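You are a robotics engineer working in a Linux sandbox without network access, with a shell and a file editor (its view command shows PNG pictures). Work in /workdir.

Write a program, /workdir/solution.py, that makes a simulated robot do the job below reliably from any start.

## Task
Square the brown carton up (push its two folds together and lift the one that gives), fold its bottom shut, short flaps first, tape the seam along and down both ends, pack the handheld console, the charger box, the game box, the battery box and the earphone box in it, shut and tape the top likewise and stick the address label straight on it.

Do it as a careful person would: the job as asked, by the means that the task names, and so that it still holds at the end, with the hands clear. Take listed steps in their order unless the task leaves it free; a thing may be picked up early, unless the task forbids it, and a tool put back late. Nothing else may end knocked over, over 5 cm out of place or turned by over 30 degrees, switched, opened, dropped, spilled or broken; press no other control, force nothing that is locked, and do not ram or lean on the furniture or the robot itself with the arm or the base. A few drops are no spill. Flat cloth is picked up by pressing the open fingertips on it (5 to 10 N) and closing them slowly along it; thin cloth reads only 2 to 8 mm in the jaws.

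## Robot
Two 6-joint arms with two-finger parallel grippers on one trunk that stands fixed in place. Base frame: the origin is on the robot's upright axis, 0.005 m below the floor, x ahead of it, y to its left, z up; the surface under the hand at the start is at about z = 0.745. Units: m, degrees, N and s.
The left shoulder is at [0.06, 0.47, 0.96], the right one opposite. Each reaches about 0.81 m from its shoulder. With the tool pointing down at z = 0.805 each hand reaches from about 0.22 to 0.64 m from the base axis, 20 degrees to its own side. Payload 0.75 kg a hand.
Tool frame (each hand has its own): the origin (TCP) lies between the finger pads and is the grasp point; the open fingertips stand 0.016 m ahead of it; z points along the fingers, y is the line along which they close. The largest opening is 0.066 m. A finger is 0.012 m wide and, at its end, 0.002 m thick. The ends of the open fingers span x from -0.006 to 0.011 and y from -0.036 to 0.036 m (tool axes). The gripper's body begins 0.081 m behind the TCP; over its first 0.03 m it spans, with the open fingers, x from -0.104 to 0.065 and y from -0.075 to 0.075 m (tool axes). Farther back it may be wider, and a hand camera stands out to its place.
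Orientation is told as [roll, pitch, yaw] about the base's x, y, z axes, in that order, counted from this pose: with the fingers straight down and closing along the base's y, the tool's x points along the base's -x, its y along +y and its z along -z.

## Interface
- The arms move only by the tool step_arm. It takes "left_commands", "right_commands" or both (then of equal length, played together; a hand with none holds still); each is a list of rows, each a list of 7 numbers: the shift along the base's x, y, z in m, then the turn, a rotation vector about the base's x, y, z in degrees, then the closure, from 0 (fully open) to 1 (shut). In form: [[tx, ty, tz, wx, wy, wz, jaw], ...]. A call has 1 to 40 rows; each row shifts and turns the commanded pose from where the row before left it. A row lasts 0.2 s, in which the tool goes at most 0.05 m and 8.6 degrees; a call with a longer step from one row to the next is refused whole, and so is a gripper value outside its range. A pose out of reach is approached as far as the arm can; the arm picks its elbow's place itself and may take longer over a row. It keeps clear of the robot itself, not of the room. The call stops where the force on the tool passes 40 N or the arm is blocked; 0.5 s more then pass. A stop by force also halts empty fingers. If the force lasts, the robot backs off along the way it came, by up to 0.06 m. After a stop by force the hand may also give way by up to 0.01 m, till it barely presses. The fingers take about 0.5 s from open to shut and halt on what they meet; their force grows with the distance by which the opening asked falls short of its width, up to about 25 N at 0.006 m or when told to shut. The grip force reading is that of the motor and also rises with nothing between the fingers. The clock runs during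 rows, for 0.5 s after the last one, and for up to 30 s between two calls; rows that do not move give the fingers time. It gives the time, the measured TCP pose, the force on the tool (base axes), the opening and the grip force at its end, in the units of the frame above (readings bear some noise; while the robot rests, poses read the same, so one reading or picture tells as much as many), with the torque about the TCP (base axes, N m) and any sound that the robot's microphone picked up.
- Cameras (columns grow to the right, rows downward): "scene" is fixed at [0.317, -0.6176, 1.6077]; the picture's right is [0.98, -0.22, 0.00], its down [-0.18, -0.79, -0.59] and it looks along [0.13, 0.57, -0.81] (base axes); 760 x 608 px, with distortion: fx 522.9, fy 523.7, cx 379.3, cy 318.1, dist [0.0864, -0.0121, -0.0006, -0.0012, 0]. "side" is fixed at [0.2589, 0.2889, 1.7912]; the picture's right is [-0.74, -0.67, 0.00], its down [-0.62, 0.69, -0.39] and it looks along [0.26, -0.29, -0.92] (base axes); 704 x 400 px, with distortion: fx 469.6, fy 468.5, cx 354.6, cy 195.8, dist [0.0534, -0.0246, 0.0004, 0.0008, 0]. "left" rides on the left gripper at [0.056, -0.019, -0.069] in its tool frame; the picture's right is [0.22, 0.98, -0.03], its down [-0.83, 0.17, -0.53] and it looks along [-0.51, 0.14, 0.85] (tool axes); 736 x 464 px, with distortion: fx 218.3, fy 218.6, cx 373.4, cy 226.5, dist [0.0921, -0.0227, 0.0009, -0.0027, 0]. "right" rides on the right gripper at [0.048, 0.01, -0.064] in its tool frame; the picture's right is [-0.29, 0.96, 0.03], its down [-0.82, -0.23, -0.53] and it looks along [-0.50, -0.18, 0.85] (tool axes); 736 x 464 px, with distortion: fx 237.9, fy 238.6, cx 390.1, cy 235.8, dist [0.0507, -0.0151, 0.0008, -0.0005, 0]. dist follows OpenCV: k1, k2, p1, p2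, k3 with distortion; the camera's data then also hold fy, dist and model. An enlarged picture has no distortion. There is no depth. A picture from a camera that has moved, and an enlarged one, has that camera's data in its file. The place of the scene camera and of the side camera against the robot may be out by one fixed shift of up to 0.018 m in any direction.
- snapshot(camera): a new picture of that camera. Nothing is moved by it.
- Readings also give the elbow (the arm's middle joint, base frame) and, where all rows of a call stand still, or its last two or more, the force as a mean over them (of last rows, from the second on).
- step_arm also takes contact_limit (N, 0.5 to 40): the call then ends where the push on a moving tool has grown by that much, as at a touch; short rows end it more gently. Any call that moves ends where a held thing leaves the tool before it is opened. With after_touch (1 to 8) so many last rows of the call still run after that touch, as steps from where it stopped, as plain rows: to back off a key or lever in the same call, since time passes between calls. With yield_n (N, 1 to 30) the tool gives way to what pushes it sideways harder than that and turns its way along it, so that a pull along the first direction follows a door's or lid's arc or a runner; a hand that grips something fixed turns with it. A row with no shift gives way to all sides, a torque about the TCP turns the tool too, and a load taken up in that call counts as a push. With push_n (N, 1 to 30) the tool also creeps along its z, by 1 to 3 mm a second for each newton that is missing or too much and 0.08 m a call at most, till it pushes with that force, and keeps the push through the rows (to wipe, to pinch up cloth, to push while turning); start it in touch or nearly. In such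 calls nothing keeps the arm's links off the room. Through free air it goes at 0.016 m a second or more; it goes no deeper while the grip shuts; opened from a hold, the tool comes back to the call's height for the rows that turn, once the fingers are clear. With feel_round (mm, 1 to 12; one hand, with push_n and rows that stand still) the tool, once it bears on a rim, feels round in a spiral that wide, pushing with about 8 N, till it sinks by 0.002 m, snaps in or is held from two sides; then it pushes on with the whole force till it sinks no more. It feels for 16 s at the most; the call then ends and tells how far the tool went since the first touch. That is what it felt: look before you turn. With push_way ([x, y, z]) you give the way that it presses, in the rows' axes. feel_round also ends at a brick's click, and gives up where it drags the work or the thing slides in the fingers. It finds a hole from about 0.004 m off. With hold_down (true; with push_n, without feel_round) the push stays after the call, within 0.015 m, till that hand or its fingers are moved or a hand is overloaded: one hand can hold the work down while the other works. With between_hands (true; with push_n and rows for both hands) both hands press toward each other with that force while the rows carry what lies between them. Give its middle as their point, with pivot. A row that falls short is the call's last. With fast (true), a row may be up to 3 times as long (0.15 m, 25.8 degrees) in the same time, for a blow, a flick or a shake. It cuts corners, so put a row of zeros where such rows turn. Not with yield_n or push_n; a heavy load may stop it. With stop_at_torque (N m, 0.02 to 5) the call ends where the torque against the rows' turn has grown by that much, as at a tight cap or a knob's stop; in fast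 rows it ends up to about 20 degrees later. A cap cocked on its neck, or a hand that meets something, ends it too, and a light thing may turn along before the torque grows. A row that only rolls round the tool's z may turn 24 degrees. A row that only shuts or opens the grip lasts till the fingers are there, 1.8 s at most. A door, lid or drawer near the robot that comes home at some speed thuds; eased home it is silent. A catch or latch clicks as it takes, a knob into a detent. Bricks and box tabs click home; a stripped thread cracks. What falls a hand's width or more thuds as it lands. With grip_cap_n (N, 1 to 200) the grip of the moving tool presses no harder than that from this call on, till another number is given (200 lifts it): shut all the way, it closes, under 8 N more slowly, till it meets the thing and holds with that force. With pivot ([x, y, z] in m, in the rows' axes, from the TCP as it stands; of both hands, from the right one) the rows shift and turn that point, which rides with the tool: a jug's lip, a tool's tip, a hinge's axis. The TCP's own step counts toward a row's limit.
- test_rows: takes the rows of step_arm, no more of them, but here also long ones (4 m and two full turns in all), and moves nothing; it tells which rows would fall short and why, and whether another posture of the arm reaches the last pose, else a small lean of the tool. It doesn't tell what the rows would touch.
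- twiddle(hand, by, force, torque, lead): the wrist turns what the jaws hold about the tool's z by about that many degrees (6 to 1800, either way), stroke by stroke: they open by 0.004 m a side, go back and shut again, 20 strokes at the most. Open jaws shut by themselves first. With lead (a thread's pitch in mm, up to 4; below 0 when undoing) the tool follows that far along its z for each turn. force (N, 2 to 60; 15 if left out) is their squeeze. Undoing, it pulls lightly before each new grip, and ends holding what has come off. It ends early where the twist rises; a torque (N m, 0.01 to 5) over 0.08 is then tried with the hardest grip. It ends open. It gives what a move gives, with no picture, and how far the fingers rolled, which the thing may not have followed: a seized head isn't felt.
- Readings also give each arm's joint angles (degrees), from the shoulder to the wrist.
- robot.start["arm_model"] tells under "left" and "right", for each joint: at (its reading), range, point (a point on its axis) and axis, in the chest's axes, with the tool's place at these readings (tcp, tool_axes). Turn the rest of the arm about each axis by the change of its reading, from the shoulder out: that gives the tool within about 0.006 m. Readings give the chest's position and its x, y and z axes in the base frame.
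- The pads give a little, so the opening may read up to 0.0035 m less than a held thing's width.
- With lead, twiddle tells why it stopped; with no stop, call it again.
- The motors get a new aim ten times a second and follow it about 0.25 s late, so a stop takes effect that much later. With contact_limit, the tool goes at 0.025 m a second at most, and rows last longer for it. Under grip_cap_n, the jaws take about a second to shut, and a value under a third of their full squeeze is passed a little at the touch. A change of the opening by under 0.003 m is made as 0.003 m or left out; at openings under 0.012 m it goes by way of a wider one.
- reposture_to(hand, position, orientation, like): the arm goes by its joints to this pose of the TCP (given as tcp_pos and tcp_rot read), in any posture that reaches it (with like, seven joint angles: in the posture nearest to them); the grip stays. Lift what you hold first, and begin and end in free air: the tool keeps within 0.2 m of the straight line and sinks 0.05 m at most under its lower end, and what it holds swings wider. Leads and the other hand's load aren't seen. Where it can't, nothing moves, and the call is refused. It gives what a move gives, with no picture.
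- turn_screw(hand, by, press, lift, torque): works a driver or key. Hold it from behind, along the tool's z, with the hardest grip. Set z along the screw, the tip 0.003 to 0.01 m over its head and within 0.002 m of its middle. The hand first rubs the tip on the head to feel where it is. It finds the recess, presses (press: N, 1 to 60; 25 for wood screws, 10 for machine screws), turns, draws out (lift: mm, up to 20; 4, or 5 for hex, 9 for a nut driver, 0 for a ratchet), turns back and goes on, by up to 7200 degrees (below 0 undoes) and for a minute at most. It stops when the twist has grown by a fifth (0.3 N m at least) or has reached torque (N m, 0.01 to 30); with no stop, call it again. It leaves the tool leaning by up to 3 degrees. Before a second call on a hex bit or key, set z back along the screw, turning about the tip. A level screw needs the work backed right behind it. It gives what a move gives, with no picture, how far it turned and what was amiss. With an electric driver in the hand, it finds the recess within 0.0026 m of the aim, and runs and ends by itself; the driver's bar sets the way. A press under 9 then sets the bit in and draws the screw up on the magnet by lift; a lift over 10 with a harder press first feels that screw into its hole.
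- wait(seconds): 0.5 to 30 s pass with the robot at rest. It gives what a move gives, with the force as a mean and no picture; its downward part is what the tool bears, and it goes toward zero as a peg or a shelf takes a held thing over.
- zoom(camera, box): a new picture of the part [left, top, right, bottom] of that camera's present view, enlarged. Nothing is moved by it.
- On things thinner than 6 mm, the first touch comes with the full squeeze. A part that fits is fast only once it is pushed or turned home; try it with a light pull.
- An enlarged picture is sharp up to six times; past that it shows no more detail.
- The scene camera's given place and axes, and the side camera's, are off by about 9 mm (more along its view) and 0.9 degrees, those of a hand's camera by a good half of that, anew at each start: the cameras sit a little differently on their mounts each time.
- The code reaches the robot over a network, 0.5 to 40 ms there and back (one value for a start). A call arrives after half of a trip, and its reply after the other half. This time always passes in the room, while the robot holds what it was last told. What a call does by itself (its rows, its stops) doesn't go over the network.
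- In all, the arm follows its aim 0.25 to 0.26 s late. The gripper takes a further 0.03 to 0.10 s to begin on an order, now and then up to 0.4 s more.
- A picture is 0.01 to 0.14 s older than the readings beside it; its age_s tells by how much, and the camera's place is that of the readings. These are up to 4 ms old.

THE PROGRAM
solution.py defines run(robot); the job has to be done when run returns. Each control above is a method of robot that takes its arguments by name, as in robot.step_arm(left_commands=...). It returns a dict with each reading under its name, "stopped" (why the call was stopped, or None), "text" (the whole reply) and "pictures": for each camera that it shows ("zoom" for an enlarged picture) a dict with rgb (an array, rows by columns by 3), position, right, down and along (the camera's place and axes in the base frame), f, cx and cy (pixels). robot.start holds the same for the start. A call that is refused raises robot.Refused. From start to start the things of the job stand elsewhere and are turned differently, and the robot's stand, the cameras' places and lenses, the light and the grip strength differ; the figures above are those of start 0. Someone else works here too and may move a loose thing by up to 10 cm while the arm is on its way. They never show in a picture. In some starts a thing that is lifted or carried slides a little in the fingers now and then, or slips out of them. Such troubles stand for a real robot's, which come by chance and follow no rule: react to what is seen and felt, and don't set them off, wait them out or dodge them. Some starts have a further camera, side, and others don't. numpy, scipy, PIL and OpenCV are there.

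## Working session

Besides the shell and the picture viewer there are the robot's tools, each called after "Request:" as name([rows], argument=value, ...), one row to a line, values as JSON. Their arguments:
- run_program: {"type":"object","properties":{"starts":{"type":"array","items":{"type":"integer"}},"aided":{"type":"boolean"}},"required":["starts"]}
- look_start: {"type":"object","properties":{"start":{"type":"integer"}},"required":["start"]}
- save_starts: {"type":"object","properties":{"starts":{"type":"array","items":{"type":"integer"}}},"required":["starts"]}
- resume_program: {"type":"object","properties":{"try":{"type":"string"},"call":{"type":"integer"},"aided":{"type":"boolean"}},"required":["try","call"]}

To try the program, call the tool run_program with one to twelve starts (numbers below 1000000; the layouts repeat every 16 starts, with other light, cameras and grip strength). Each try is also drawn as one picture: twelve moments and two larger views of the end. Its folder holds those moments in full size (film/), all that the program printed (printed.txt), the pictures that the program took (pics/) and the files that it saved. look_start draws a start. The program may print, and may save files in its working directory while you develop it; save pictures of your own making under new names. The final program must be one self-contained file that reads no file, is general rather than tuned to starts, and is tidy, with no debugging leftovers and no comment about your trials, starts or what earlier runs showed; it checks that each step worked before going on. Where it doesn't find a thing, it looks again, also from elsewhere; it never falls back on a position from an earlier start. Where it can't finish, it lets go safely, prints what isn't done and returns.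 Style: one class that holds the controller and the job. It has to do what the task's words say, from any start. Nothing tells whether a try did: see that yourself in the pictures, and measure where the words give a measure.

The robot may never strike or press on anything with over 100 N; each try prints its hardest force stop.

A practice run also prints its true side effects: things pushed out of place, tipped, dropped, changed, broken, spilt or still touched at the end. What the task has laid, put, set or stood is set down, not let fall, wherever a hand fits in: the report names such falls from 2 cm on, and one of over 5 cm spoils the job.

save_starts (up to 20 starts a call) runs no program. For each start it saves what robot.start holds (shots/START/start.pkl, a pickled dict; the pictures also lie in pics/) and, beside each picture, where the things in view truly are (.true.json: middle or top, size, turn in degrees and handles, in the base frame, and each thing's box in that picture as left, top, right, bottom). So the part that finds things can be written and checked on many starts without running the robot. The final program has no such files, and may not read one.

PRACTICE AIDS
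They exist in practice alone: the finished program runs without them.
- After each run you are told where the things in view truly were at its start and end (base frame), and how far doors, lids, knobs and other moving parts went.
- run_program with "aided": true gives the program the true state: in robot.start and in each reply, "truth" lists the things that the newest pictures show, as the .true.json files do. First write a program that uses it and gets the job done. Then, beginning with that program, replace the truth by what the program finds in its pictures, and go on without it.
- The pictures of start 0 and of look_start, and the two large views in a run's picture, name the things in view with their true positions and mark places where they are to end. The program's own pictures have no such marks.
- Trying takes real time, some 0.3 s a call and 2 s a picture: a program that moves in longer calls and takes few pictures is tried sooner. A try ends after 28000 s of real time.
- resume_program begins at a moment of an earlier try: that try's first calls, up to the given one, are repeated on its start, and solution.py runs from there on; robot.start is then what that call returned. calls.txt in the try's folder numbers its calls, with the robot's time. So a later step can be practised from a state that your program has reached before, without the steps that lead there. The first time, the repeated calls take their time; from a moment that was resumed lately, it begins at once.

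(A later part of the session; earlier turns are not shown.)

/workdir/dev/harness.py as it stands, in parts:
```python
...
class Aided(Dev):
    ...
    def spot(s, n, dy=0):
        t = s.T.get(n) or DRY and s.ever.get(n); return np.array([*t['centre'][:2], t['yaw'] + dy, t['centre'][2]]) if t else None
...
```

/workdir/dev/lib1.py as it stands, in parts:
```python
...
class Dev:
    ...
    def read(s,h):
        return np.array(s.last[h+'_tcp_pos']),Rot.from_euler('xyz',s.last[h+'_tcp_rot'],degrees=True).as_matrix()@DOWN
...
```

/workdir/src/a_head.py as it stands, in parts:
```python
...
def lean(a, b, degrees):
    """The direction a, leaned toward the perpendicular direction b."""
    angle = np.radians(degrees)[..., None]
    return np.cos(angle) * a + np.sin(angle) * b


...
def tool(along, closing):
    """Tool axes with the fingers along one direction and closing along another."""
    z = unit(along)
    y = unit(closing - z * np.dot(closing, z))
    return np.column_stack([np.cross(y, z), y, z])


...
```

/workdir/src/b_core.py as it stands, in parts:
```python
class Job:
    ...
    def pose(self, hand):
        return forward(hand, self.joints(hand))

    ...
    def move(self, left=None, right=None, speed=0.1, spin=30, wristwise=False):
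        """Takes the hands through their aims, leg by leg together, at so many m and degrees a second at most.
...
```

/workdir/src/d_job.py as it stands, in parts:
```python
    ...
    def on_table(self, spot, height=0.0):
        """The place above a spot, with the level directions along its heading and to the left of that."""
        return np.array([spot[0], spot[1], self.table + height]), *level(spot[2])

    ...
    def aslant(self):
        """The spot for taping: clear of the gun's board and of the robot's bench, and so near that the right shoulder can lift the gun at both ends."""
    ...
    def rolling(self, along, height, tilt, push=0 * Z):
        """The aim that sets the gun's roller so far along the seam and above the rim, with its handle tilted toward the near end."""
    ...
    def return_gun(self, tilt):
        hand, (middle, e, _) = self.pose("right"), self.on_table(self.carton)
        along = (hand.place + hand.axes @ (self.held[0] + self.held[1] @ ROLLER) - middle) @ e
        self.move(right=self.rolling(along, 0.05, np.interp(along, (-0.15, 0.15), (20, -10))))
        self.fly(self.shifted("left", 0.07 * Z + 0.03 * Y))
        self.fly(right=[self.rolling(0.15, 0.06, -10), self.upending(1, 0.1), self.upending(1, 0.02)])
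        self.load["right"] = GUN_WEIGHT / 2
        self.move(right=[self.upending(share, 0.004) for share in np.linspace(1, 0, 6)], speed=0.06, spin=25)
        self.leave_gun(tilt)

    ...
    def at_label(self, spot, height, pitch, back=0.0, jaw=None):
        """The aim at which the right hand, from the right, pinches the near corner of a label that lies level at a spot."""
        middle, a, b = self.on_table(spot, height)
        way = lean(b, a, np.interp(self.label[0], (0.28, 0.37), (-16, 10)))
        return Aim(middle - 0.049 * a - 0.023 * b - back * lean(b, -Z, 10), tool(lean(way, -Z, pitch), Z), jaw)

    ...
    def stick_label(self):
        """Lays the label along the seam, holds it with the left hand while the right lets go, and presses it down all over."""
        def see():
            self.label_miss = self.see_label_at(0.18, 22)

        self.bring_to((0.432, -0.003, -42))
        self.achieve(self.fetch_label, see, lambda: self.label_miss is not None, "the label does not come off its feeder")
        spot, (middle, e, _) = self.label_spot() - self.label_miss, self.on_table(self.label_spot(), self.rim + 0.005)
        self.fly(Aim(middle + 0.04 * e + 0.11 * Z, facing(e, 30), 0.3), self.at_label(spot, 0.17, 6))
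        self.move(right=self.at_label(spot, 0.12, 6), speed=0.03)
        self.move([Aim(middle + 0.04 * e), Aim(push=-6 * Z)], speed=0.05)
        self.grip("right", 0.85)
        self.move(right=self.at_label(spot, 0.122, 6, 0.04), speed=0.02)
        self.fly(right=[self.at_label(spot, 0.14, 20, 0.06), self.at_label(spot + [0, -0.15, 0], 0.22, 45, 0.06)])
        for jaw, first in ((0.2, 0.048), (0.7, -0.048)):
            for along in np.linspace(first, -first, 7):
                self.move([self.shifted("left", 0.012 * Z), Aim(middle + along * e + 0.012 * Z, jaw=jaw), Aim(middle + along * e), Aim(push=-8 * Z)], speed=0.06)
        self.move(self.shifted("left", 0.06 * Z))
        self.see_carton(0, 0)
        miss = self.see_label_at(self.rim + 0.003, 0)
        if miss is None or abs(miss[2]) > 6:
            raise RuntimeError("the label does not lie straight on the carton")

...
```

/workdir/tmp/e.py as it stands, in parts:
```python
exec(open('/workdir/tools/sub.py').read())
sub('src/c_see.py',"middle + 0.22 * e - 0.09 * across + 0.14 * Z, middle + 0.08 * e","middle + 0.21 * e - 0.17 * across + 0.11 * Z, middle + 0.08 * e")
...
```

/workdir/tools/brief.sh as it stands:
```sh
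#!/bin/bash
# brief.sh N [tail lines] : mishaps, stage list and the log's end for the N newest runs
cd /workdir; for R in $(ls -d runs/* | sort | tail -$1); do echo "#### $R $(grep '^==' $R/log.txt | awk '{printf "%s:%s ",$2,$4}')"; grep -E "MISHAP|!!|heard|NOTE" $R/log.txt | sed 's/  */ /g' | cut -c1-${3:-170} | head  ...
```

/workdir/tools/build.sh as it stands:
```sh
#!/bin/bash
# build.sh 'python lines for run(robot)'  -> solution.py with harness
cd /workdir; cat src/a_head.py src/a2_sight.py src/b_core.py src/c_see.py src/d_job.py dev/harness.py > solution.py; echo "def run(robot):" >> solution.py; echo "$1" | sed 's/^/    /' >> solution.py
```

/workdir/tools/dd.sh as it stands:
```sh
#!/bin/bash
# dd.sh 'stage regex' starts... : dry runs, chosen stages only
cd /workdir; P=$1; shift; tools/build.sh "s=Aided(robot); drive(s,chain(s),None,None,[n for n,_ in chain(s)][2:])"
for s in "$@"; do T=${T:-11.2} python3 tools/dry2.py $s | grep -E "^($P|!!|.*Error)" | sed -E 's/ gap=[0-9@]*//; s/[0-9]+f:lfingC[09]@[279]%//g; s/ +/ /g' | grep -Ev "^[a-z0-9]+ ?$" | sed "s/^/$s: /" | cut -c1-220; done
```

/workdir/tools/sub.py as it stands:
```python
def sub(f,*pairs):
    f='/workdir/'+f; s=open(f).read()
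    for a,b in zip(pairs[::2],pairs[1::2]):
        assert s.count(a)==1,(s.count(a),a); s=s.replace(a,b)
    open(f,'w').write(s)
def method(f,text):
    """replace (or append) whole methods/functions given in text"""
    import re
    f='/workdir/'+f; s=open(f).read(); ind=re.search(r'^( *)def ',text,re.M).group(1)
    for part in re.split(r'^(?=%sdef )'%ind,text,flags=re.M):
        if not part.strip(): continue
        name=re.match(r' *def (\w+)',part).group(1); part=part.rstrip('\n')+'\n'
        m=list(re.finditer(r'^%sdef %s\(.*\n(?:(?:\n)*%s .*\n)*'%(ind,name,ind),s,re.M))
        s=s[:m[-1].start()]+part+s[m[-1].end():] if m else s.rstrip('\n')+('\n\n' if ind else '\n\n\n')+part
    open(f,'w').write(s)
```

```bash
cd /workdir && cat > tmp/ed.py <<'EOF'
exec(open('/workdir/tools/sub.py').read())
sub('src/d_job.py','(0.432, -0.003, -42)','(0.445, 0.01, -62)','''        way = lean(b, a, np.interp(self.label[0], (0.28, 0.37), (-16, 10)))
''','','tool(lean(way, -Z, pitch), Z), jaw)','tool(lean(lean(b, a, -16), -Z, pitch), Z), jaw)')
EOF
python3 tmp/ed.py; tools/dd.sh 'label' 13 4 12 6 0 3
```

```text
13: label lz=43@249 rq5=19@268 rz=23@267
4: label rq5=20@271 rz=28@270
12: label lq5=20@250 lz=44@249 rq5=19@268 rz=24@267
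6: label lq5=21@238 lz=38@237 rq5=18@256 rz=18@255
0: label rq5=20@293 rz=25@276
3: label rq5=20@286 rz=29@285
```

```bash
cd /workdir && cat > tmp/ed.py <<'EOF'
exec(open('/workdir/tools/sub.py').read())
sub('src/d_job.py','''        self.move(right=self.rolling(along, 0.05, np.interp(along, (-0.15, 0.15), (20, -10))))
''','''        clear = self.rolling(along, 0.05, np.interp(along, (-0.15, 0.15), (20, -10)))
        for nearer in (0, 0.04, 0.08):
            with suppress(RuntimeError):
                self.move(right=clear._replace(place=clear.place - nearer * across))
                break
''','hand, (middle, e, _) = self.pose("right"), self.on_table(self.carton)','hand, (middle, e, across) = self.pose("right"), self.on_table(self.carton)')
EOF
python3 tmp/ed.py; tools/dd.sh 'xx' 13
```

```text
(no output)
```

Request:
run_program(starts=[4,6,12,13,7], aided=true)

```text
start 4: the program ran to its end; ended at 965 s after 542 calls; force stops 0; side effects: none; picture: runs/087_start4/film.png
truly, at the start (base frame, m): handheld console middle [0.514, 0.368, 0.766], turned 40.0 degrees; brown carton inside top [0.451, 0.042, 0.827], turned -118.0 degrees; charger box middle [0.584, 0.288, 0.772], turned -168.0 degrees; game box middle [0.631, 0.424, 0.765], turned -134.0 degrees; battery box middle [0.688, 0.3, 0.766], turned 154.0 degrees; earphone box middle [0.731, 0.359, 0.769], turned 10.0 degrees; address label middle [0.354, -0.453, 0.831], turned -106.0 degrees; brown carton back bottom flap middle [0.341, -0.069, 0.759], turned to 0.0 degrees (shut 90.0, open 0.0); brown carton right bottom flap middle [0.327, -0.101, 0.753], turned to -0.0 degrees (shut 90.0, open 0.0); brown carton back wall middle [0.419, -0.111, 0.759], turned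 to 178.0 degrees (shut 90.0, open 0.0); brown carton right wall middle [0.402, -0.142, 0.753], turned to 2.0 degrees (shut 90.0, open 0.0); brown carton back top flap middle [0.497, -0.153, 0.759], turned to 0.0 degrees (shut 90.0, open 0.0); brown carton front bottom flap middle [0.412, 0.063, 0.75], turned to 0.0 degrees (shut 90.0, open 0.0); brown carton right top flap middle [0.477, -0.182, 0.753], turned to -0.0 degrees (shut 90.0, open 0.0); brown carton left bottom flap middle [0.432, 0.092, 0.756], turned to 0.0 degrees (shut 90.0, open 0.0); brown carton left wall middle [0.507, 0.052, 0.756], turned to 2.0 degrees (shut 90.0, open 0.0)
truly, at the end (base frame, m): brown carton middle [0.509, 0.041, 0.801], turned -63.0 degrees; handheld console middle [0.409, 0.068, 0.765], turned 27.0 degrees; brown carton inside top [0.44, 0.006, 0.756], turned -63.0 degrees; charger box middle [0.414, -0.01, 0.768], turned -155.0 degrees; game box middle [0.491, -0.051, 0.764], turned -156.0 degrees; battery box middle [0.475, 0.023, 0.761], turned -154.0 degrees; earphone box middle [0.477, 0.022, 0.783], turned 26.0 degrees; address label middle [0.417, 0.0, 0.853], turned -150.0 degrees; brown carton left top flap middle [0.408, 0.072, 0.847], turned to 90.0 degrees (shut 90.0, open 0.0); brown carton left wall middle [0.39, 0.106, 0.801], turned to 89.5 degrees (shut 90.0, open 0.0); brown carton front top flap middle [0.475, 0.024, 0.851], turned to 90.2 degrees (shut 90.0, open 0.0); brown carton back top flap middle [0.406, -0.012, 0.851], turned to 90.3 degrees (shut 90.0, open 0.0); brown carton left bottom flap middle [0.408, 0.072, 0.754], turned to 89.7 degrees (shut 90.0, open 0.0); brown carton back wall middle [0.372, -0.029, 0.801], turned to 90.5 degrees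 (shut 90.0, open 0.0); brown carton right top flap middle [0.474, -0.06, 0.847], turned to 90.0 degrees (shut 90.0, open 0.0); brown carton front bottom flap middle [0.475, 0.024, 0.75], turned to 90.0 degrees (shut 90.0, open 0.0)
truly, parts that move: brown carton back bottom flap turns from 90 (shut) to 0 (open) degrees: 0 at the start, -2.7 to 90.3 on the way, 90 at the end; brown carton right bottom flap turns from 90 (shut) to 0 (open) degrees: -0 at the start, -0 to 140.2 on the way, 89.7 at the end; brown carton back wall turns from 90 (shut) to 0 (open) degrees: 178 at the start, 45 to 178 on the way, 90.5 at the end; brown carton right wall turns from 90 (shut) to 0 (open) degrees: 2 at the start, 2 to 135 on the way, 89.5 at the end; brown carton back top flap turns from 90 (shut) to 0 (open) degrees: 0 at the start, -111.1 to 90.3 on the way, 90.3 at the end; brown carton front bottom flap turns from 90 (shut) to 0 (open) degrees: 0 at the start, -1.1 to 90.3 on the way, 90 at the end; brown carton right top flap turns from 90 (shut) to 0 (open) degrees: -0 at the start, -0 to 140.4 on the way, 90 at the end; brown carton left bottom flap turns from 90 (shut) to 0 (open) degrees: 0 at the start, 0 to 141 on the way, 89.7 at the end

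start 6: the program ran to its end; ended at 926 s after 527 calls; force stops 0; side effects: none; picture: runs/087_start6/film.png
truly, at the start (base frame, m): brown carton middle [0.469, 0.156, 0.74], turned -95.0 degrees; handheld console middle [0.311, 0.454, 0.756], turned 94.0 degrees; brown carton inside top [0.425, 0.16, 0.817], turned -95.0 degrees; charger box middle [0.391, 0.411, 0.763], turned -95.0 degrees; game box middle [0.378, 0.539, 0.755], turned -41.0 degrees; battery box middle [0.486, 0.427, 0.756], turned 58.0 degrees; earphone box middle [0.504, 0.542, 0.759], turned -32.0 degrees; address label middle [0.461, -0.352, 0.821], turned -83.0 degrees; brown carton back bottom flap middle [0.368, 0.015, 0.749], turned to 0.0 degrees (shut 90.0, open 0.0); brown carton right bottom flap middle [0.368, -0.021, 0.743], turned to -0.0 degrees (shut 90.0, open 0.0); black job board middle [0.413, 0.492, 0.742], turned -84.0 degrees; brown carton front bottom flap middle [0.381, 0.164, 0.74], turned to 0.0 degrees (shut 90.0, open 0.0); brown carton back wall middle [0.456, 0.007, 0.749], turned to 178.0 degrees (shut 90.0, open 0.0); brown carton left bottom flap middle [0.388, 0.199, 0.746], turned to 0.0 degrees (shut 90.0, open 0.0); brown carton right wall middle [0.453, -0.028, 0.743], turned to 2.0 degrees (shut 90.0, open 0.0); brown carton left wall middle [0.472, 0.191, 0.746], turned to 2.0 degrees (shut 90.0, open 0.0)
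truly, at the end (base frame, m): brown carton middle [0.507, 0.046, 0.791], turned -62.0 degrees; handheld console middle [0.403, 0.07, 0.755], turned -154.0 degrees; brown carton inside top [0.439, 0.01, 0.746], turned -62.0 degrees; charger box middle [0.408, -0.007, 0.759], turned -153.0 degrees; game box middle [0.488, -0.045, 0.755], turned 27.0 degrees; battery box middle [0.47, 0.027, 0.752], turned 27.0 degrees; earphone box middle [0.471, 0.029, 0.775], turned 26.0 degrees; address label middle [0.416, -0.003, 0.843], turned -149.0 degrees; brown carton left top flap middle [0.405, 0.075, 0.837], turned to 90.0 degrees (shut 90.0, open 0.0); brown carton left wall middle [0.387, 0.108, 0.791], turned to 89.4 degrees (shut 90.0, open 0.0); brown carton back top flap middle [0.405, -0.009, 0.841], turned to 90.3 degrees (shut 90.0, open 0.0); brown carton front top flap middle [0.473, 0.028, 0.841], turned to 90.2 degrees (shut 90.0, open 0.0); brown carton back wall middle [0.371, -0.027, 0.791], turned to 90.6 degrees (shut 90.0, open 0.0); brown carton left bottom flap middle [0.405, 0.075, 0.744], turned to 89.7 degrees (shut 90.0, open 0.0); brown carton right top flap middle [0.473, -0.056, 0.837], turned to 90.0 degrees (shut 90.0, open 0.0); brown carton back bottom flap middle [0.405, -0.009, 0.74], turned to 90.0 degrees (shut 90.0, open 0.0)
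truly, parts that move: brown carton back bottom flap turns from 90 (shut) to 0 (open) degrees: 0 at the start, -2.5 to 90.3 on the way, 90 at the end; brown carton right bottom flap turns from 90 (shut) to 0 (open) degrees: -0 at the start, -0 to 140.7 on the way, 89.7 at the end; brown carton front bottom flap turns from 90 (shut) to 0 (open) degrees: 0 at the start, 0 to 90.3 on the way, 90 at the end; brown carton back wall turns from 90 (shut) to 0 (open) degrees: 178 at the start, 45 to 178 on the way, 90.6 at the end; brown carton left bottom flap turns from 90 (shut) to 0 (open) degrees: 0 at the start, 0 to 141 on the way, 89.7 at the end; brown carton right wall turns from 90 (shut) to 0 (open) degrees: 2 at the start, 2 to 135 on the way, 89.4 at the end; brown carton left wall turns from 90 (shut) to 0 (open) degrees: 2 at the start, 2 to 89.6 on the way, 89.4 at the end; brown carton left top flap turns from 90 (shut) to 0 (open) degrees: 0 at the start, -0.1 to 141.3 on the way, 90 at the end

start 12: the program ran to its end; ended at 951 s after 545 calls; force stops 0; side effects: none; picture: runs/087_start12/film.png
truly, at the start (base frame, m): brown carton middle [0.41, 0.162, 0.746], turned -71.0 degrees; handheld console middle [0.452, 0.543, 0.762], turned -89.0 degrees; brown carton inside top [0.368, 0.148, 0.822], turned -71.0 degrees; charger box middle [0.362, 0.587, 0.768], turned -131.0 degrees; game box middle [0.354, 0.485, 0.76], turned 161.0 degrees; battery box middle [0.258, 0.606, 0.761], turned -165.0 degrees; earphone box middle [0.245, 0.484, 0.764], turned 23.0 degrees; address label middle [0.408, -0.341, 0.827], turned -72.0 degrees; brown carton back bottom flap middle [0.376, -0.008, 0.755], turned to 0.0 degrees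 (shut 90.0, open 0.0); brown carton right bottom flap middle [0.391, -0.04, 0.748], turned to -0.0 degrees (shut 90.0, open 0.0); brown carton back wall middle [0.46, 0.021, 0.755], turned to 178.0 degrees (shut 90.0, open 0.0); brown carton front bottom flap middle [0.326, 0.133, 0.746], turned to 0.0 degrees (shut 90.0, open 0.0); brown carton right wall middle [0.471, -0.012, 0.748], turned to 2.0 degrees (shut 90.0, open 0.0); brown carton left bottom flap middle [0.318, 0.168, 0.752], turned to 0.0 degrees (shut 90.0, open 0.0); brown carton left wall middle [0.399, 0.196, 0.752], turned to 2.0 degrees (shut 90.0, open 0.0); brown carton back top flap middle [0.543, 0.05, 0.755], turned to 0.0 degrees (shut 90.0, open 0.0)
truly, at the end (base frame, m): brown carton middle [0.508, 0.042, 0.796], turned -63.0 degrees; handheld console middle [0.408, 0.067, 0.761], turned -153.0 degrees; charger box middle [0.414, -0.009, 0.764], turned -153.0 degrees; game box middle [0.495, -0.047, 0.76], turned -155.0 degrees; battery box middle [0.477, 0.022, 0.757], turned -154.0 degrees; earphone box middle [0.475, 0.024, 0.779], turned 27.0 degrees; address label middle [0.417, -0.004, 0.849], turned -149.0 degrees; brown carton left top flap middle [0.407, 0.072, 0.843], turned to 89.9 degrees (shut 90.0, open 0.0); brown carton left wall middle [0.389, 0.106, 0.796], turned to 89.2 degrees (shut 90.0, open 0.0); brown carton back top flap middle [0.406, -0.012, 0.847], turned to 90.2 degrees (shut 90.0, open 0.0); brown carton front top flap middle [0.474, 0.025, 0.847], turned to 90.2 degrees (shut 90.0, open 0.0); brown carton back wall middle [0.372, -0.03, 0.796], turned to 90.8 degrees (shut 90.0, open 0.0); brown carton left bottom flap middle [0.407, 0.072, 0.749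], turned to 89.7 degrees (shut 90.0, open 0.0); brown carton right top flap middle [0.474, -0.06, 0.843], turned to 89.9 degrees (shut 90.0, open 0.0); brown carton back bottom flap middle [0.406, -0.012, 0.746], turned to 90.0 degrees (shut 90.0, open 0.0); brown carton front bottom flap middle [0.474, 0.025, 0.746], turned to 90.0 degrees (shut 90.0, open 0.0)
truly, parts that move: brown carton back bottom flap turns from 90 (shut) to 0 (open) degrees: 0 at the start, -3 to 90.3 on the way, 90 at the end; brown carton right bottom flap turns from 90 (shut) to 0 (open) degrees: -0 at the start, -0 to 140.9 on the way, 89.7 at the end; brown carton back wall turns from 90 (shut) to 0 (open) degrees: 178 at the start, 45 to 178 on the way, 90.8 at the end; brown carton front bottom flap turns from 90 (shut) to 0 (open) degrees: 0 at the start, 0 to 90.3 on the way, 90 at the end; brown carton right wall turns from 90 (shut) to 0 (open) degrees: 2 at the start, 2 to 135 on the way, 89.2 at the end; brown carton left bottom flap turns from 90 (shut) to 0 (open) degrees: 0 at the start, 0 to 140.8 on the way, 89.7 at the end; brown carton left wall turns from 90 (shut) to 0 (open) degrees: 2 at the start, 2 to 89.7 on the way, 89.2 at the end; brown carton back top flap turns from 90 (shut) to 0 (open) degrees: 0 at the start, -108.9 to 90.3 on the way, 90.2 at the end

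start 13: the program ran to its end; ended at 947 s after 535 calls; force stops 0; side effects: none; picture: runs/087_start13/film.png
truly, at the start (base frame, m): brown carton middle [0.473, 0.128, 0.744], turned -93.0 degrees; handheld console middle [0.734, 0.376, 0.761], turned 48.0 degrees; brown carton inside top [0.428, 0.131, 0.821], turned -93.0 degrees; charger box middle [0.692, 0.458, 0.768], turned -12.0 degrees; game box middle [0.622, 0.372, 0.76], turned -76.0 degrees; battery box middle [0.576, 0.541, 0.761], turned -99.0 degrees; earphone box middle [0.549, 0.428, 0.764], turned -52.0 degrees; address label middle [0.422, -0.364, 0.826], turned -88.0 degrees; brown carton back bottom flap middle [0.376, -0.017, 0.754], turned to 0.0 degrees (shut 90.0, open 0.0); brown carton right bottom flap middle [0.379, -0.052, 0.747], turned to -0.0 degrees (shut 90.0, open 0.0); brown carton back wall middle [0.465, -0.021, 0.754], turned to 178.0 degrees (shut 90.0, open 0.0); brown carton right wall middle [0.463, -0.057, 0.747], turned to 2.0 degrees (shut 90.0, open 0.0); brown carton front bottom flap middle [0.384, 0.133, 0.744], turned to 0.0 degrees (shut 90.0, open 0.0); brown carton left bottom flap middle [0.39, 0.168, 0.751], turned to 0.0 degrees (shut 90.0, open 0.0); brown carton back top flap middle [0.554, -0.026, 0.754], turned to 0.0 degrees (shut 90.0, open 0.0); brown carton left wall middle [0.474, 0.163, 0.751], turned to 2.0 degrees (shut 90.0, open 0.0)
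truly, at the end (base frame, m): brown carton middle [0.515, 0.045, 0.795], turned -63.0 degrees; handheld console middle [0.415, 0.077, 0.76], turned 28.0 degrees; brown carton inside top [0.447, 0.01, 0.75], turned -63.0 degrees; charger box middle [0.417, -0.005, 0.763], turned 27.0 degrees; game box middle [0.498, -0.044, 0.759], turned 26.0 degrees; battery box middle [0.479, 0.027, 0.756], turned -154.0 degrees; earphone box middle [0.481, 0.028, 0.78], turned -63.0 degrees; address label middle [0.424, -0.002, 0.848], turned -150.0 degrees; brown carton left top flap middle [0.414, 0.075, 0.842], turned to 89.9 degrees (shut 90.0, open 0.0); brown carton left wall middle [0.396, 0.109, 0.795], turned to 89.5 degrees (shut 90.0, open 0.0); brown carton back top flap middle [0.413, -0.009, 0.846], turned to 90.3 degrees (shut 90.0, open 0.0); brown carton front top flap middle [0.481, 0.028, 0.846], turned to 90.2 degrees (shut 90.0, open 0.0); brown carton left bottom flap middle [0.414, 0.075, 0.748], turned to 89.7 degrees (shut 90.0, open 0.0); brown carton back wall middle [0.379, -0.026, 0.795], turned to 90.5 degrees (shut 90.0, open 0.0); brown carton right top flap middle [0.48, -0.056, 0.842], turned to 89.9 degrees (shut 90.0, open 0.0); brown carton back bottom flap middle [0.413, -0.009, 0.744], turned to 90.0 degrees (shut 90.0, open 0.0)
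truly, parts that move: brown carton back bottom flap turns from 90 (shut) to 0 (open) degrees: 0 at the start, -2.7 to 90.3 on the way, 90 at the end; brown carton right bottom flap turns from 90 (shut) to 0 (open) degrees: -0 at the start, -0 to 140.5 on the way, 89.7 at the end; brown carton back wall turns from 90 (shut) to 0 (open) degrees: 178 at the start, 45 to 178 on the way, 90.5 at the end; brown carton right wall turns from 90 (shut) to 0 (open) degrees: 2 at the start, 2 to 135 on the way, 89.5 at the end; brown carton front bottom flap turns from 90 (shut) to 0 (open) degrees: 0 at the start, 0 to 90.3 on the way, 90 at the end; brown carton left bottom flap turns from 90 (shut) to 0 (open) degrees: 0 at the start, 0 to 141.3 on the way, 89.7 at the end; brown carton back top flap turns from 90 (shut) to 0 (open) degrees: 0 at the start, -109.3 to 90.3 on the way, 90.3 at the end; brown carton left wall turns from 90 (shut) to 0 (open) degrees: 2 at the start, 2 to 89.7 on the way, 89.5 at the end

start 7: the program ran to its end; ended at 1025 s after 606 calls; force stops 0; side effects: none; picture: runs/087_start7/film.png
truly, at the start (base frame, m): brown carton middle [0.51, 0.07, 0.742], turned -101.0 degrees; handheld console middle [0.452, 0.36, 0.757], turned -81.0 degrees; brown carton inside top [0.466, 0.079, 0.818], turned -101.0 degrees; charger box middle [0.537, 0.267, 0.765], turned -8.0 degrees; game box middle [0.545, 0.402, 0.757], turned -137.0 degrees; battery box middle [0.629, 0.257, 0.758], turned 106.0 degrees; earphone box middle [0.669, 0.34, 0.761], turned 43.0 degrees; address label middle [0.345, -0.392, 0.823], turned -92.0 degrees; brown carton back bottom flap middle [0.393, -0.059, 0.751], turned to 0.0 degrees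 (shut 90.0, open 0.0); brown carton right bottom flap middle [0.39, -0.094, 0.744], turned to -0.0 degrees (shut 90.0, open 0.0); brown carton back wall middle [0.48, -0.077, 0.751], turned to 178.0 degrees (shut 90.0, open 0.0); brown carton right wall middle [0.473, -0.111, 0.744], turned to 2.0 degrees (shut 90.0, open 0.0); brown carton front bottom flap middle [0.423, 0.088, 0.742], turned to 0.0 degrees (shut 90.0, open 0.0); brown carton left bottom flap middle [0.433, 0.121, 0.748], turned to 0.0 degrees (shut 90.0, open 0.0); red tape gun middle [0.408, -0.276, 0.777], turned -2.0 degrees; brown carton back top flap middle [0.567, -0.094, 0.751], turned to 0.0 degrees (shut 90.0, open 0.0)
truly, at the end (base frame, m): brown carton middle [0.503, 0.045, 0.792], turned -62.0 degrees; handheld console middle [0.404, 0.071, 0.756], turned 26.0 degrees; brown carton inside top [0.436, 0.009, 0.748], turned -62.0 degrees; charger box middle [0.406, -0.007, 0.761], turned 27.0 degrees; game box middle [0.49, -0.043, 0.756], turned -153.0 degrees; battery box middle [0.471, 0.027, 0.754], turned -151.0 degrees; earphone box middle [0.471, 0.028, 0.778], turned 28.0 degrees; address label middle [0.413, -0.003, 0.845], turned -149.0 degrees; brown carton left top flap middle [0.401, 0.074, 0.839], turned to 90.0 degrees (shut 90.0, open 0.0); brown carton left wall middle [0.383, 0.108, 0.792], turned to 89.6 degrees (shut 90.0, open 0.0); brown carton front top flap middle [0.47, 0.028, 0.843], turned to 90.2 degrees (shut 90.0, open 0.0); brown carton back top flap middle [0.402, -0.009, 0.843], turned to 90.3 degrees (shut 90.0, open 0.0); brown carton left bottom flap middle [0.401, 0.074, 0.745], turned to 89.7 degrees (shut 90.0, open 0.0); brown carton back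 wall middle [0.368, -0.027, 0.792], turned to 90.4 degrees (shut 90.0, open 0.0); brown carton right top flap middle [0.47, -0.056, 0.839], turned to 90.0 degrees (shut 90.0, open 0.0); brown carton front bottom flap middle [0.47, 0.028, 0.742], turned to 90.0 degrees (shut 90.0, open 0.0)
truly, parts that move: brown carton back bottom flap turns from 90 (shut) to 0 (open) degrees: 0 at the start, -2.3 to 90.3 on the way, 90 at the end; brown carton right bottom flap turns from 90 (shut) to 0 (open) degrees: -0 at the start, -0 to 141.2 on the way, 89.7 at the end; brown carton back wall turns from 90 (shut) to 0 (open) degrees: 178 at the start, 45 to 178 on the way, 90.4 at the end; brown carton right wall turns from 90 (shut) to 0 (open) degrees: 2 at the start, 2 to 135 on the way, 89.6 at the end; brown carton front bottom flap turns from 90 (shut) to 0 (open) degrees: 0 at the start, -1.4 to 90.3 on the way, 90 at the end; brown carton left bottom flap turns from 90 (shut) to 0 (open) degrees: 0 at the start, 0 to 141 on the way, 89.7 at the end; brown carton back top flap turns from 90 (shut) to 0 (open) degrees: 0 at the start, -110.6 to 90.3 on the way, 90.3 at the end; brown carton left wall turns from 90 (shut) to 0 (open) degrees: 2 at the start, 2 to 89.6 on the way, 89.6 at the end
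```

```bash
cd /workdir; tools/brief.sh 5 4 170 6
```

```text
#### runs/087_start12 survey:0 table:49 open:74 square:103 stand:114 short1:126 slide1:138 long1:146 tape1:155 flip:209 splay:239 items:248 pack:254 short2:400 slide3:412 long2:420 tape2:429 label:483 tidy:541 end:545 
 heard 193 ['snap']
 MISHAP 331 the left hand has missed the battery box
 heard 452 ['snap', 'rip']
 heard 466 ['rip', 'snap', 'rip']
 heard 467 ['rip', 'snap']
...
 hanging [2.0,4.6,3.2] [1,1,3] [0.7] #80
== tidy call 541 t 949 cpu 55
 gun [448,-203,6,777] [0.54] #81
== end call 545 t 950 cpu 56
#### runs/087_start13 survey:0 table:49 open:74 square:89 stand:100 short1:112 slide1:124 long1:132 tape1:141 flip:195 splay:225 items:234 pack:240 short2:390 slide3:402 long2:410 tape2:419 label:473 tidy:531 end:535 
 heard 179 ['snap']
 heard 442 ['snap', 'rip']
 heard 456 ['rip', 'snap', 'rip']
 heard 457 ['snap']
...
 hanging [2.8,2.4,2.3] [8,2,3] [0.64] #82
== tidy call 531 t 945 cpu 56
 gun [481,-244,2,777] [0.55] #83
== end call 535 t 947 cpu 57
#### runs/087_start4 survey:0 table:49 open:74 square:96 stand:107 short1:119 slide1:131 long1:139 tape1:148 flip:202 splay:232 items:241 pack:247 short2:397 slide3:409 long2:417 tape2:426 label:480 tidy:538 end:542 
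 heard 188 ['snap']
 heard 448 ['rip', 'snap', 'rip', 'snap', 'rip']
 heard 449 ['snap', 'rip', 'rip']
 heard 463 ['rip', 'snap', 'rip']
 heard 464 ['snap']
...
 hanging [1.8,6.5,2.8] [-3,7,3] [0.74] #83
== tidy call 538 t 962 cpu 55
 gun [455,-356,-15,783] [0.53] #84
== end call 542 t 965 cpu 56
#### runs/087_start6 survey:0 table:49 open:74 square:89 stand:100 short1:112 slide1:124 long1:132 tape1:141 flip:195 splay:225 items:234 pack:240 short2:382 slide3:394 long2:402 tape2:411 label:465 tidy:523 end:527 
 heard 179 ['snap']
 MISHAP 242 the handheld console is no longer where it was
 heard 434 ['snap', 'rip']
 heard 448 ['rip', 'snap', 'rip']
 heard 449 ['snap']
...
 hanging [2.5,0.3,2.6] [0,0,3] [0.55] #78
== tidy call 523 t 924 cpu 51
 gun [525,-221,7,775] [0.5] #79
== end call 527 t 926 cpu 52
#### runs/087_start7 survey:0 table:49 open:74 square:103 stand:114 short1:126 slide1:138 long1:146 tape1:155 flip:221 splay:251 items:260 pack:266 short2:461 slide3:473 long2:481 tape2:490 label:544 tidy:602 end:606 
 heard 205 ['snap']
 heard 513 ['snap', 'rip']
 heard 527 ['rip', 'snap', 'rip']
 heard 528 ['snap']
...
 hanging [2.6,0.3,2.4] [-4,1,3] [0.61] #100
== tidy call 602 t 1022 cpu 59
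 gun [425,-282,-4,779] [0.51] #101
== end call 606 t 1025 cpu 60
```

```bash
cd /workdir && mkdir -p tmp/src_087 && cp src/* tmp/src_087/; f(){ sed 's/  */ /g; s/, /,/g; s/ q3.*//' | cut -c1-150; }; grep -B6 -A14 MISHAP runs/087_start12/log.txt | f | grep -Ev "^ 3(3[4-9]|4)"; echo; grep -B3 -A12 MISHAP runs/087_start6/log.txt | grep -Ev "^   [0-9]+ [lr] " | f; echo; grep -h drag runs/087_start{7,4,13}/log.txt
```

```text
 inside gam[76,22,18]/0
 327 l [253,610,821] err [-1,0,0] F [1,1,-2] w65.7/0
 item battery box [265,594,19,99,7] [-14,20,2,-3] [0.46]
 329 l [265,594,789] err [0,0,0] F [1,0,-1] w65.7/0
 330 l [266,594,754] err [0,0,0] F [1,0,-2] w65.7/0
 331 l [266,594,754] err [0,0,0] F [1,0,-3] w0.0/18
 MISHAP 331 the left hand has missed the battery box
 331 l [266,594,754] err [0,0,0] F [1,0,-3] w0.0/18
 carton [430,53,-95,1,0,2,-64,-61] err [0,4,0,0,0,2,0,3] [0.3] #49
 items bat[-4,4,1,-2] ear[-3,3,0,-3] [0.59,0.56] #53
 inside

== pack call 240 t 436 cpu 34
 item handheld console [298,463,-91,98,5] [14,-6,-6,-4] [0.16]
 MISHAP 242 the handheld console is no longer where it was
 carton [432,51,-97,1,0,2,-65,-62] err [1,1,0,-1,0,2,1,3] [0.26] #29
 items han[3,4,1,-2] cha[2,-1,0,0] gam[2,-1,0,1] bat[2,-1,1,0] ear[2,-1,1,0] [0.22,0.37,0.58,0.55,0.57,0.55] #33

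  drag battery box [  0.636   0.256 -74.635] [  0.59    0.294 -74.635]
  drag earphone box [ 0.677  0.338 43.041] [ 0.615  0.39  43.041]
  drag earphone box [ 0.669  0.343 41.74 ] [ 0.613  0.363 41.74 ]
  drag earphone box [ 0.656  0.349 42.229] [ 0.618  0.363 42.229]
  drag earphone box [ 0.646  0.353 42.953] [ 0.616  0.379 42.953]
  drag battery box [  0.692   0.301 -26.046] [  0.615   0.365 -26.046]
  drag earphone box [0.734 0.36  9.76 ] [0.621 0.401 9.76 ]
  drag charger box [  0.688   0.459 -11.763] [  0.627   0.51  -11.763]
  drag handheld console [ 0.73   0.376 48.606] [ 0.617  0.417 48.606]
```

View /workdir/runs/087_start12/film.png

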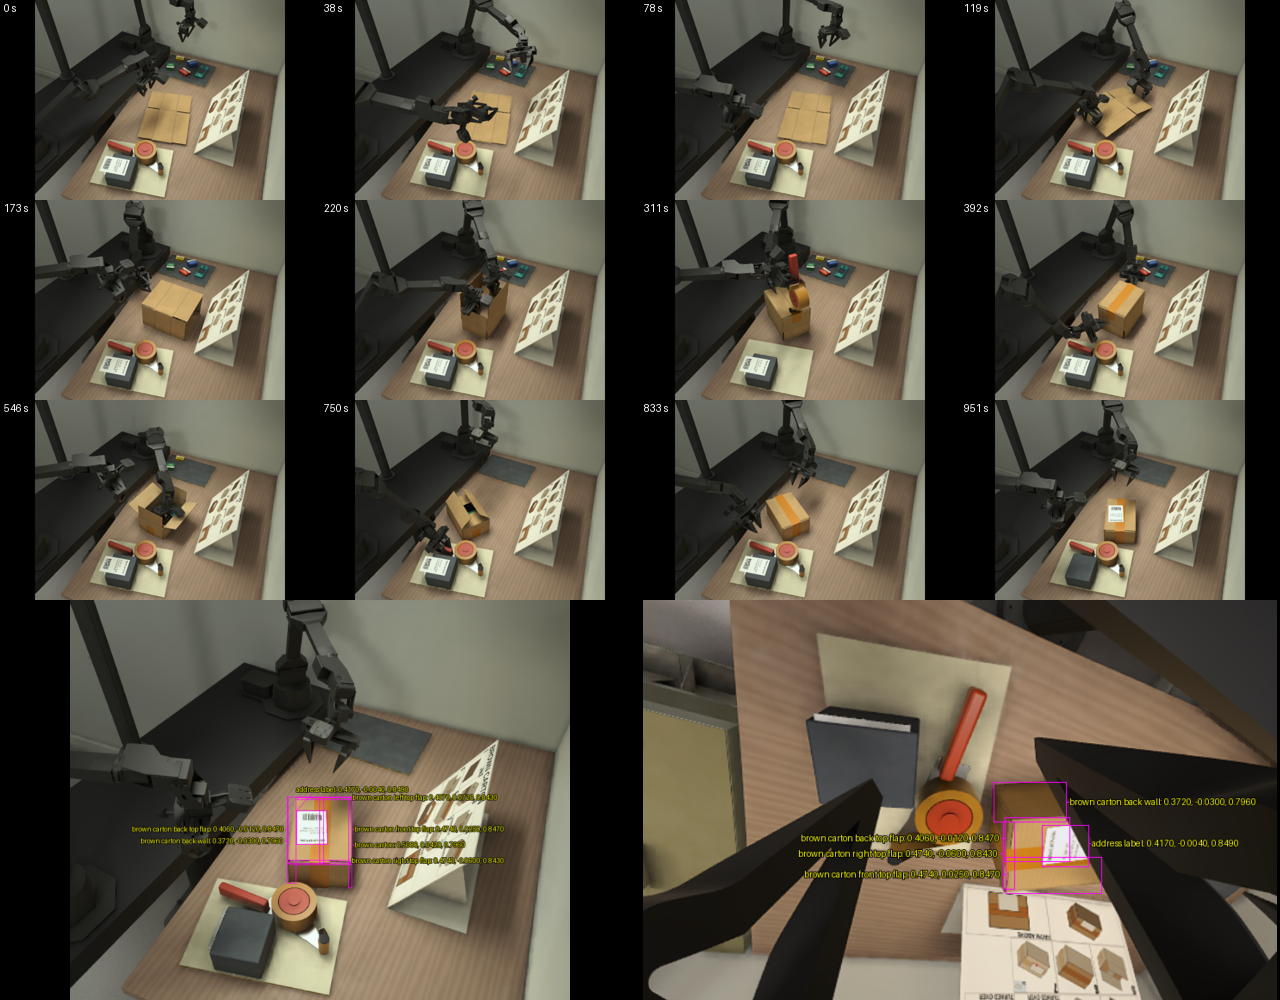

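```bash
cd /workdir && ls && wc -l src/*.py dev/harness.py && cat tools/build.sh tools/dd.sh tools/brief.sh tools/res.sh
```

```text
dev
pics
runs
shots
solution.py
src
start0
tmp
tools
  197 src/a2_sight.py
  246 src/a_head.py
  257 src/b_core.py
  141 src/c_see.py
  537 src/d_job.py
  195 dev/harness.py
 1573 total
#!/bin/bash
# build.sh 'python lines for run(robot)'  -> solution.py with harness
cd /workdir; cat src/a_head.py src/a2_sight.py src/b_core.py src/c_see.py src/d_job.py dev/harness.py > solution.py; echo "def run(robot):" >> solution.py; echo "$1" | sed 's/^/    /' >> solution.py
#!/bin/bash
# dd.sh 'stage regex' starts... : dry runs, chosen stages only
cd /workdir; P=$1; shift; tools/build.sh "s=Aided(robot); drive(s,chain(s),None,None,[n for n,_ in chain(s)][2:])"
for s in "$@"; do T=${T:-11.2} python3 tools/dry2.py $s | grep -E "^($P|!!|.*Error)" | sed -E 's/ gap=[0-9@]*//; s/[0-9]+f:lfingC[09]@[279]%//g; s/ +/ /g' | grep -Ev "^[a-z0-9]+ ?$" | sed "s/^/$s: /" | cut -c1-220; done
#!/bin/bash
# brief.sh N [tail lines] : mishaps, stage list and the log's end for the N newest runs
cd /workdir; for R in $(ls -d runs/* | sort | tail -$1); do echo "#### $R $(grep '^==' $R/log.txt | awk '{printf "%s:%s ",$2,$4}')"; grep -E "MISHAP|!!|heard|NOTE" $R/log.txt | sed 's/  */ /g' | cut -c1-${3:-170} | head -${4:-12}; echo ...; grep -Ev '^   [0-9]+ [lr] |File|MISHAP|!!|heard|^$' $R/log.txt | tail -${2:-3} | sed 's/  */ /g; s/, /,/g' | cut -c1-${3:-170}; done
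#!/bin/bash
# res.sh RUN STAGE [LAST] : build for resuming; prints call number
cd /workdir; L=None; [ -n "$3" ] && L="'$3'"; tools/build.sh "s=Aided(robot,'$1/$2'); s.chunk=${CHUNK:-0}; ${PRE:-pass}; drive(s,chain(s),'$2',$L,[n for n,_ in chain(s)])"; grep "== $2 " runs/$1/log.txt
```

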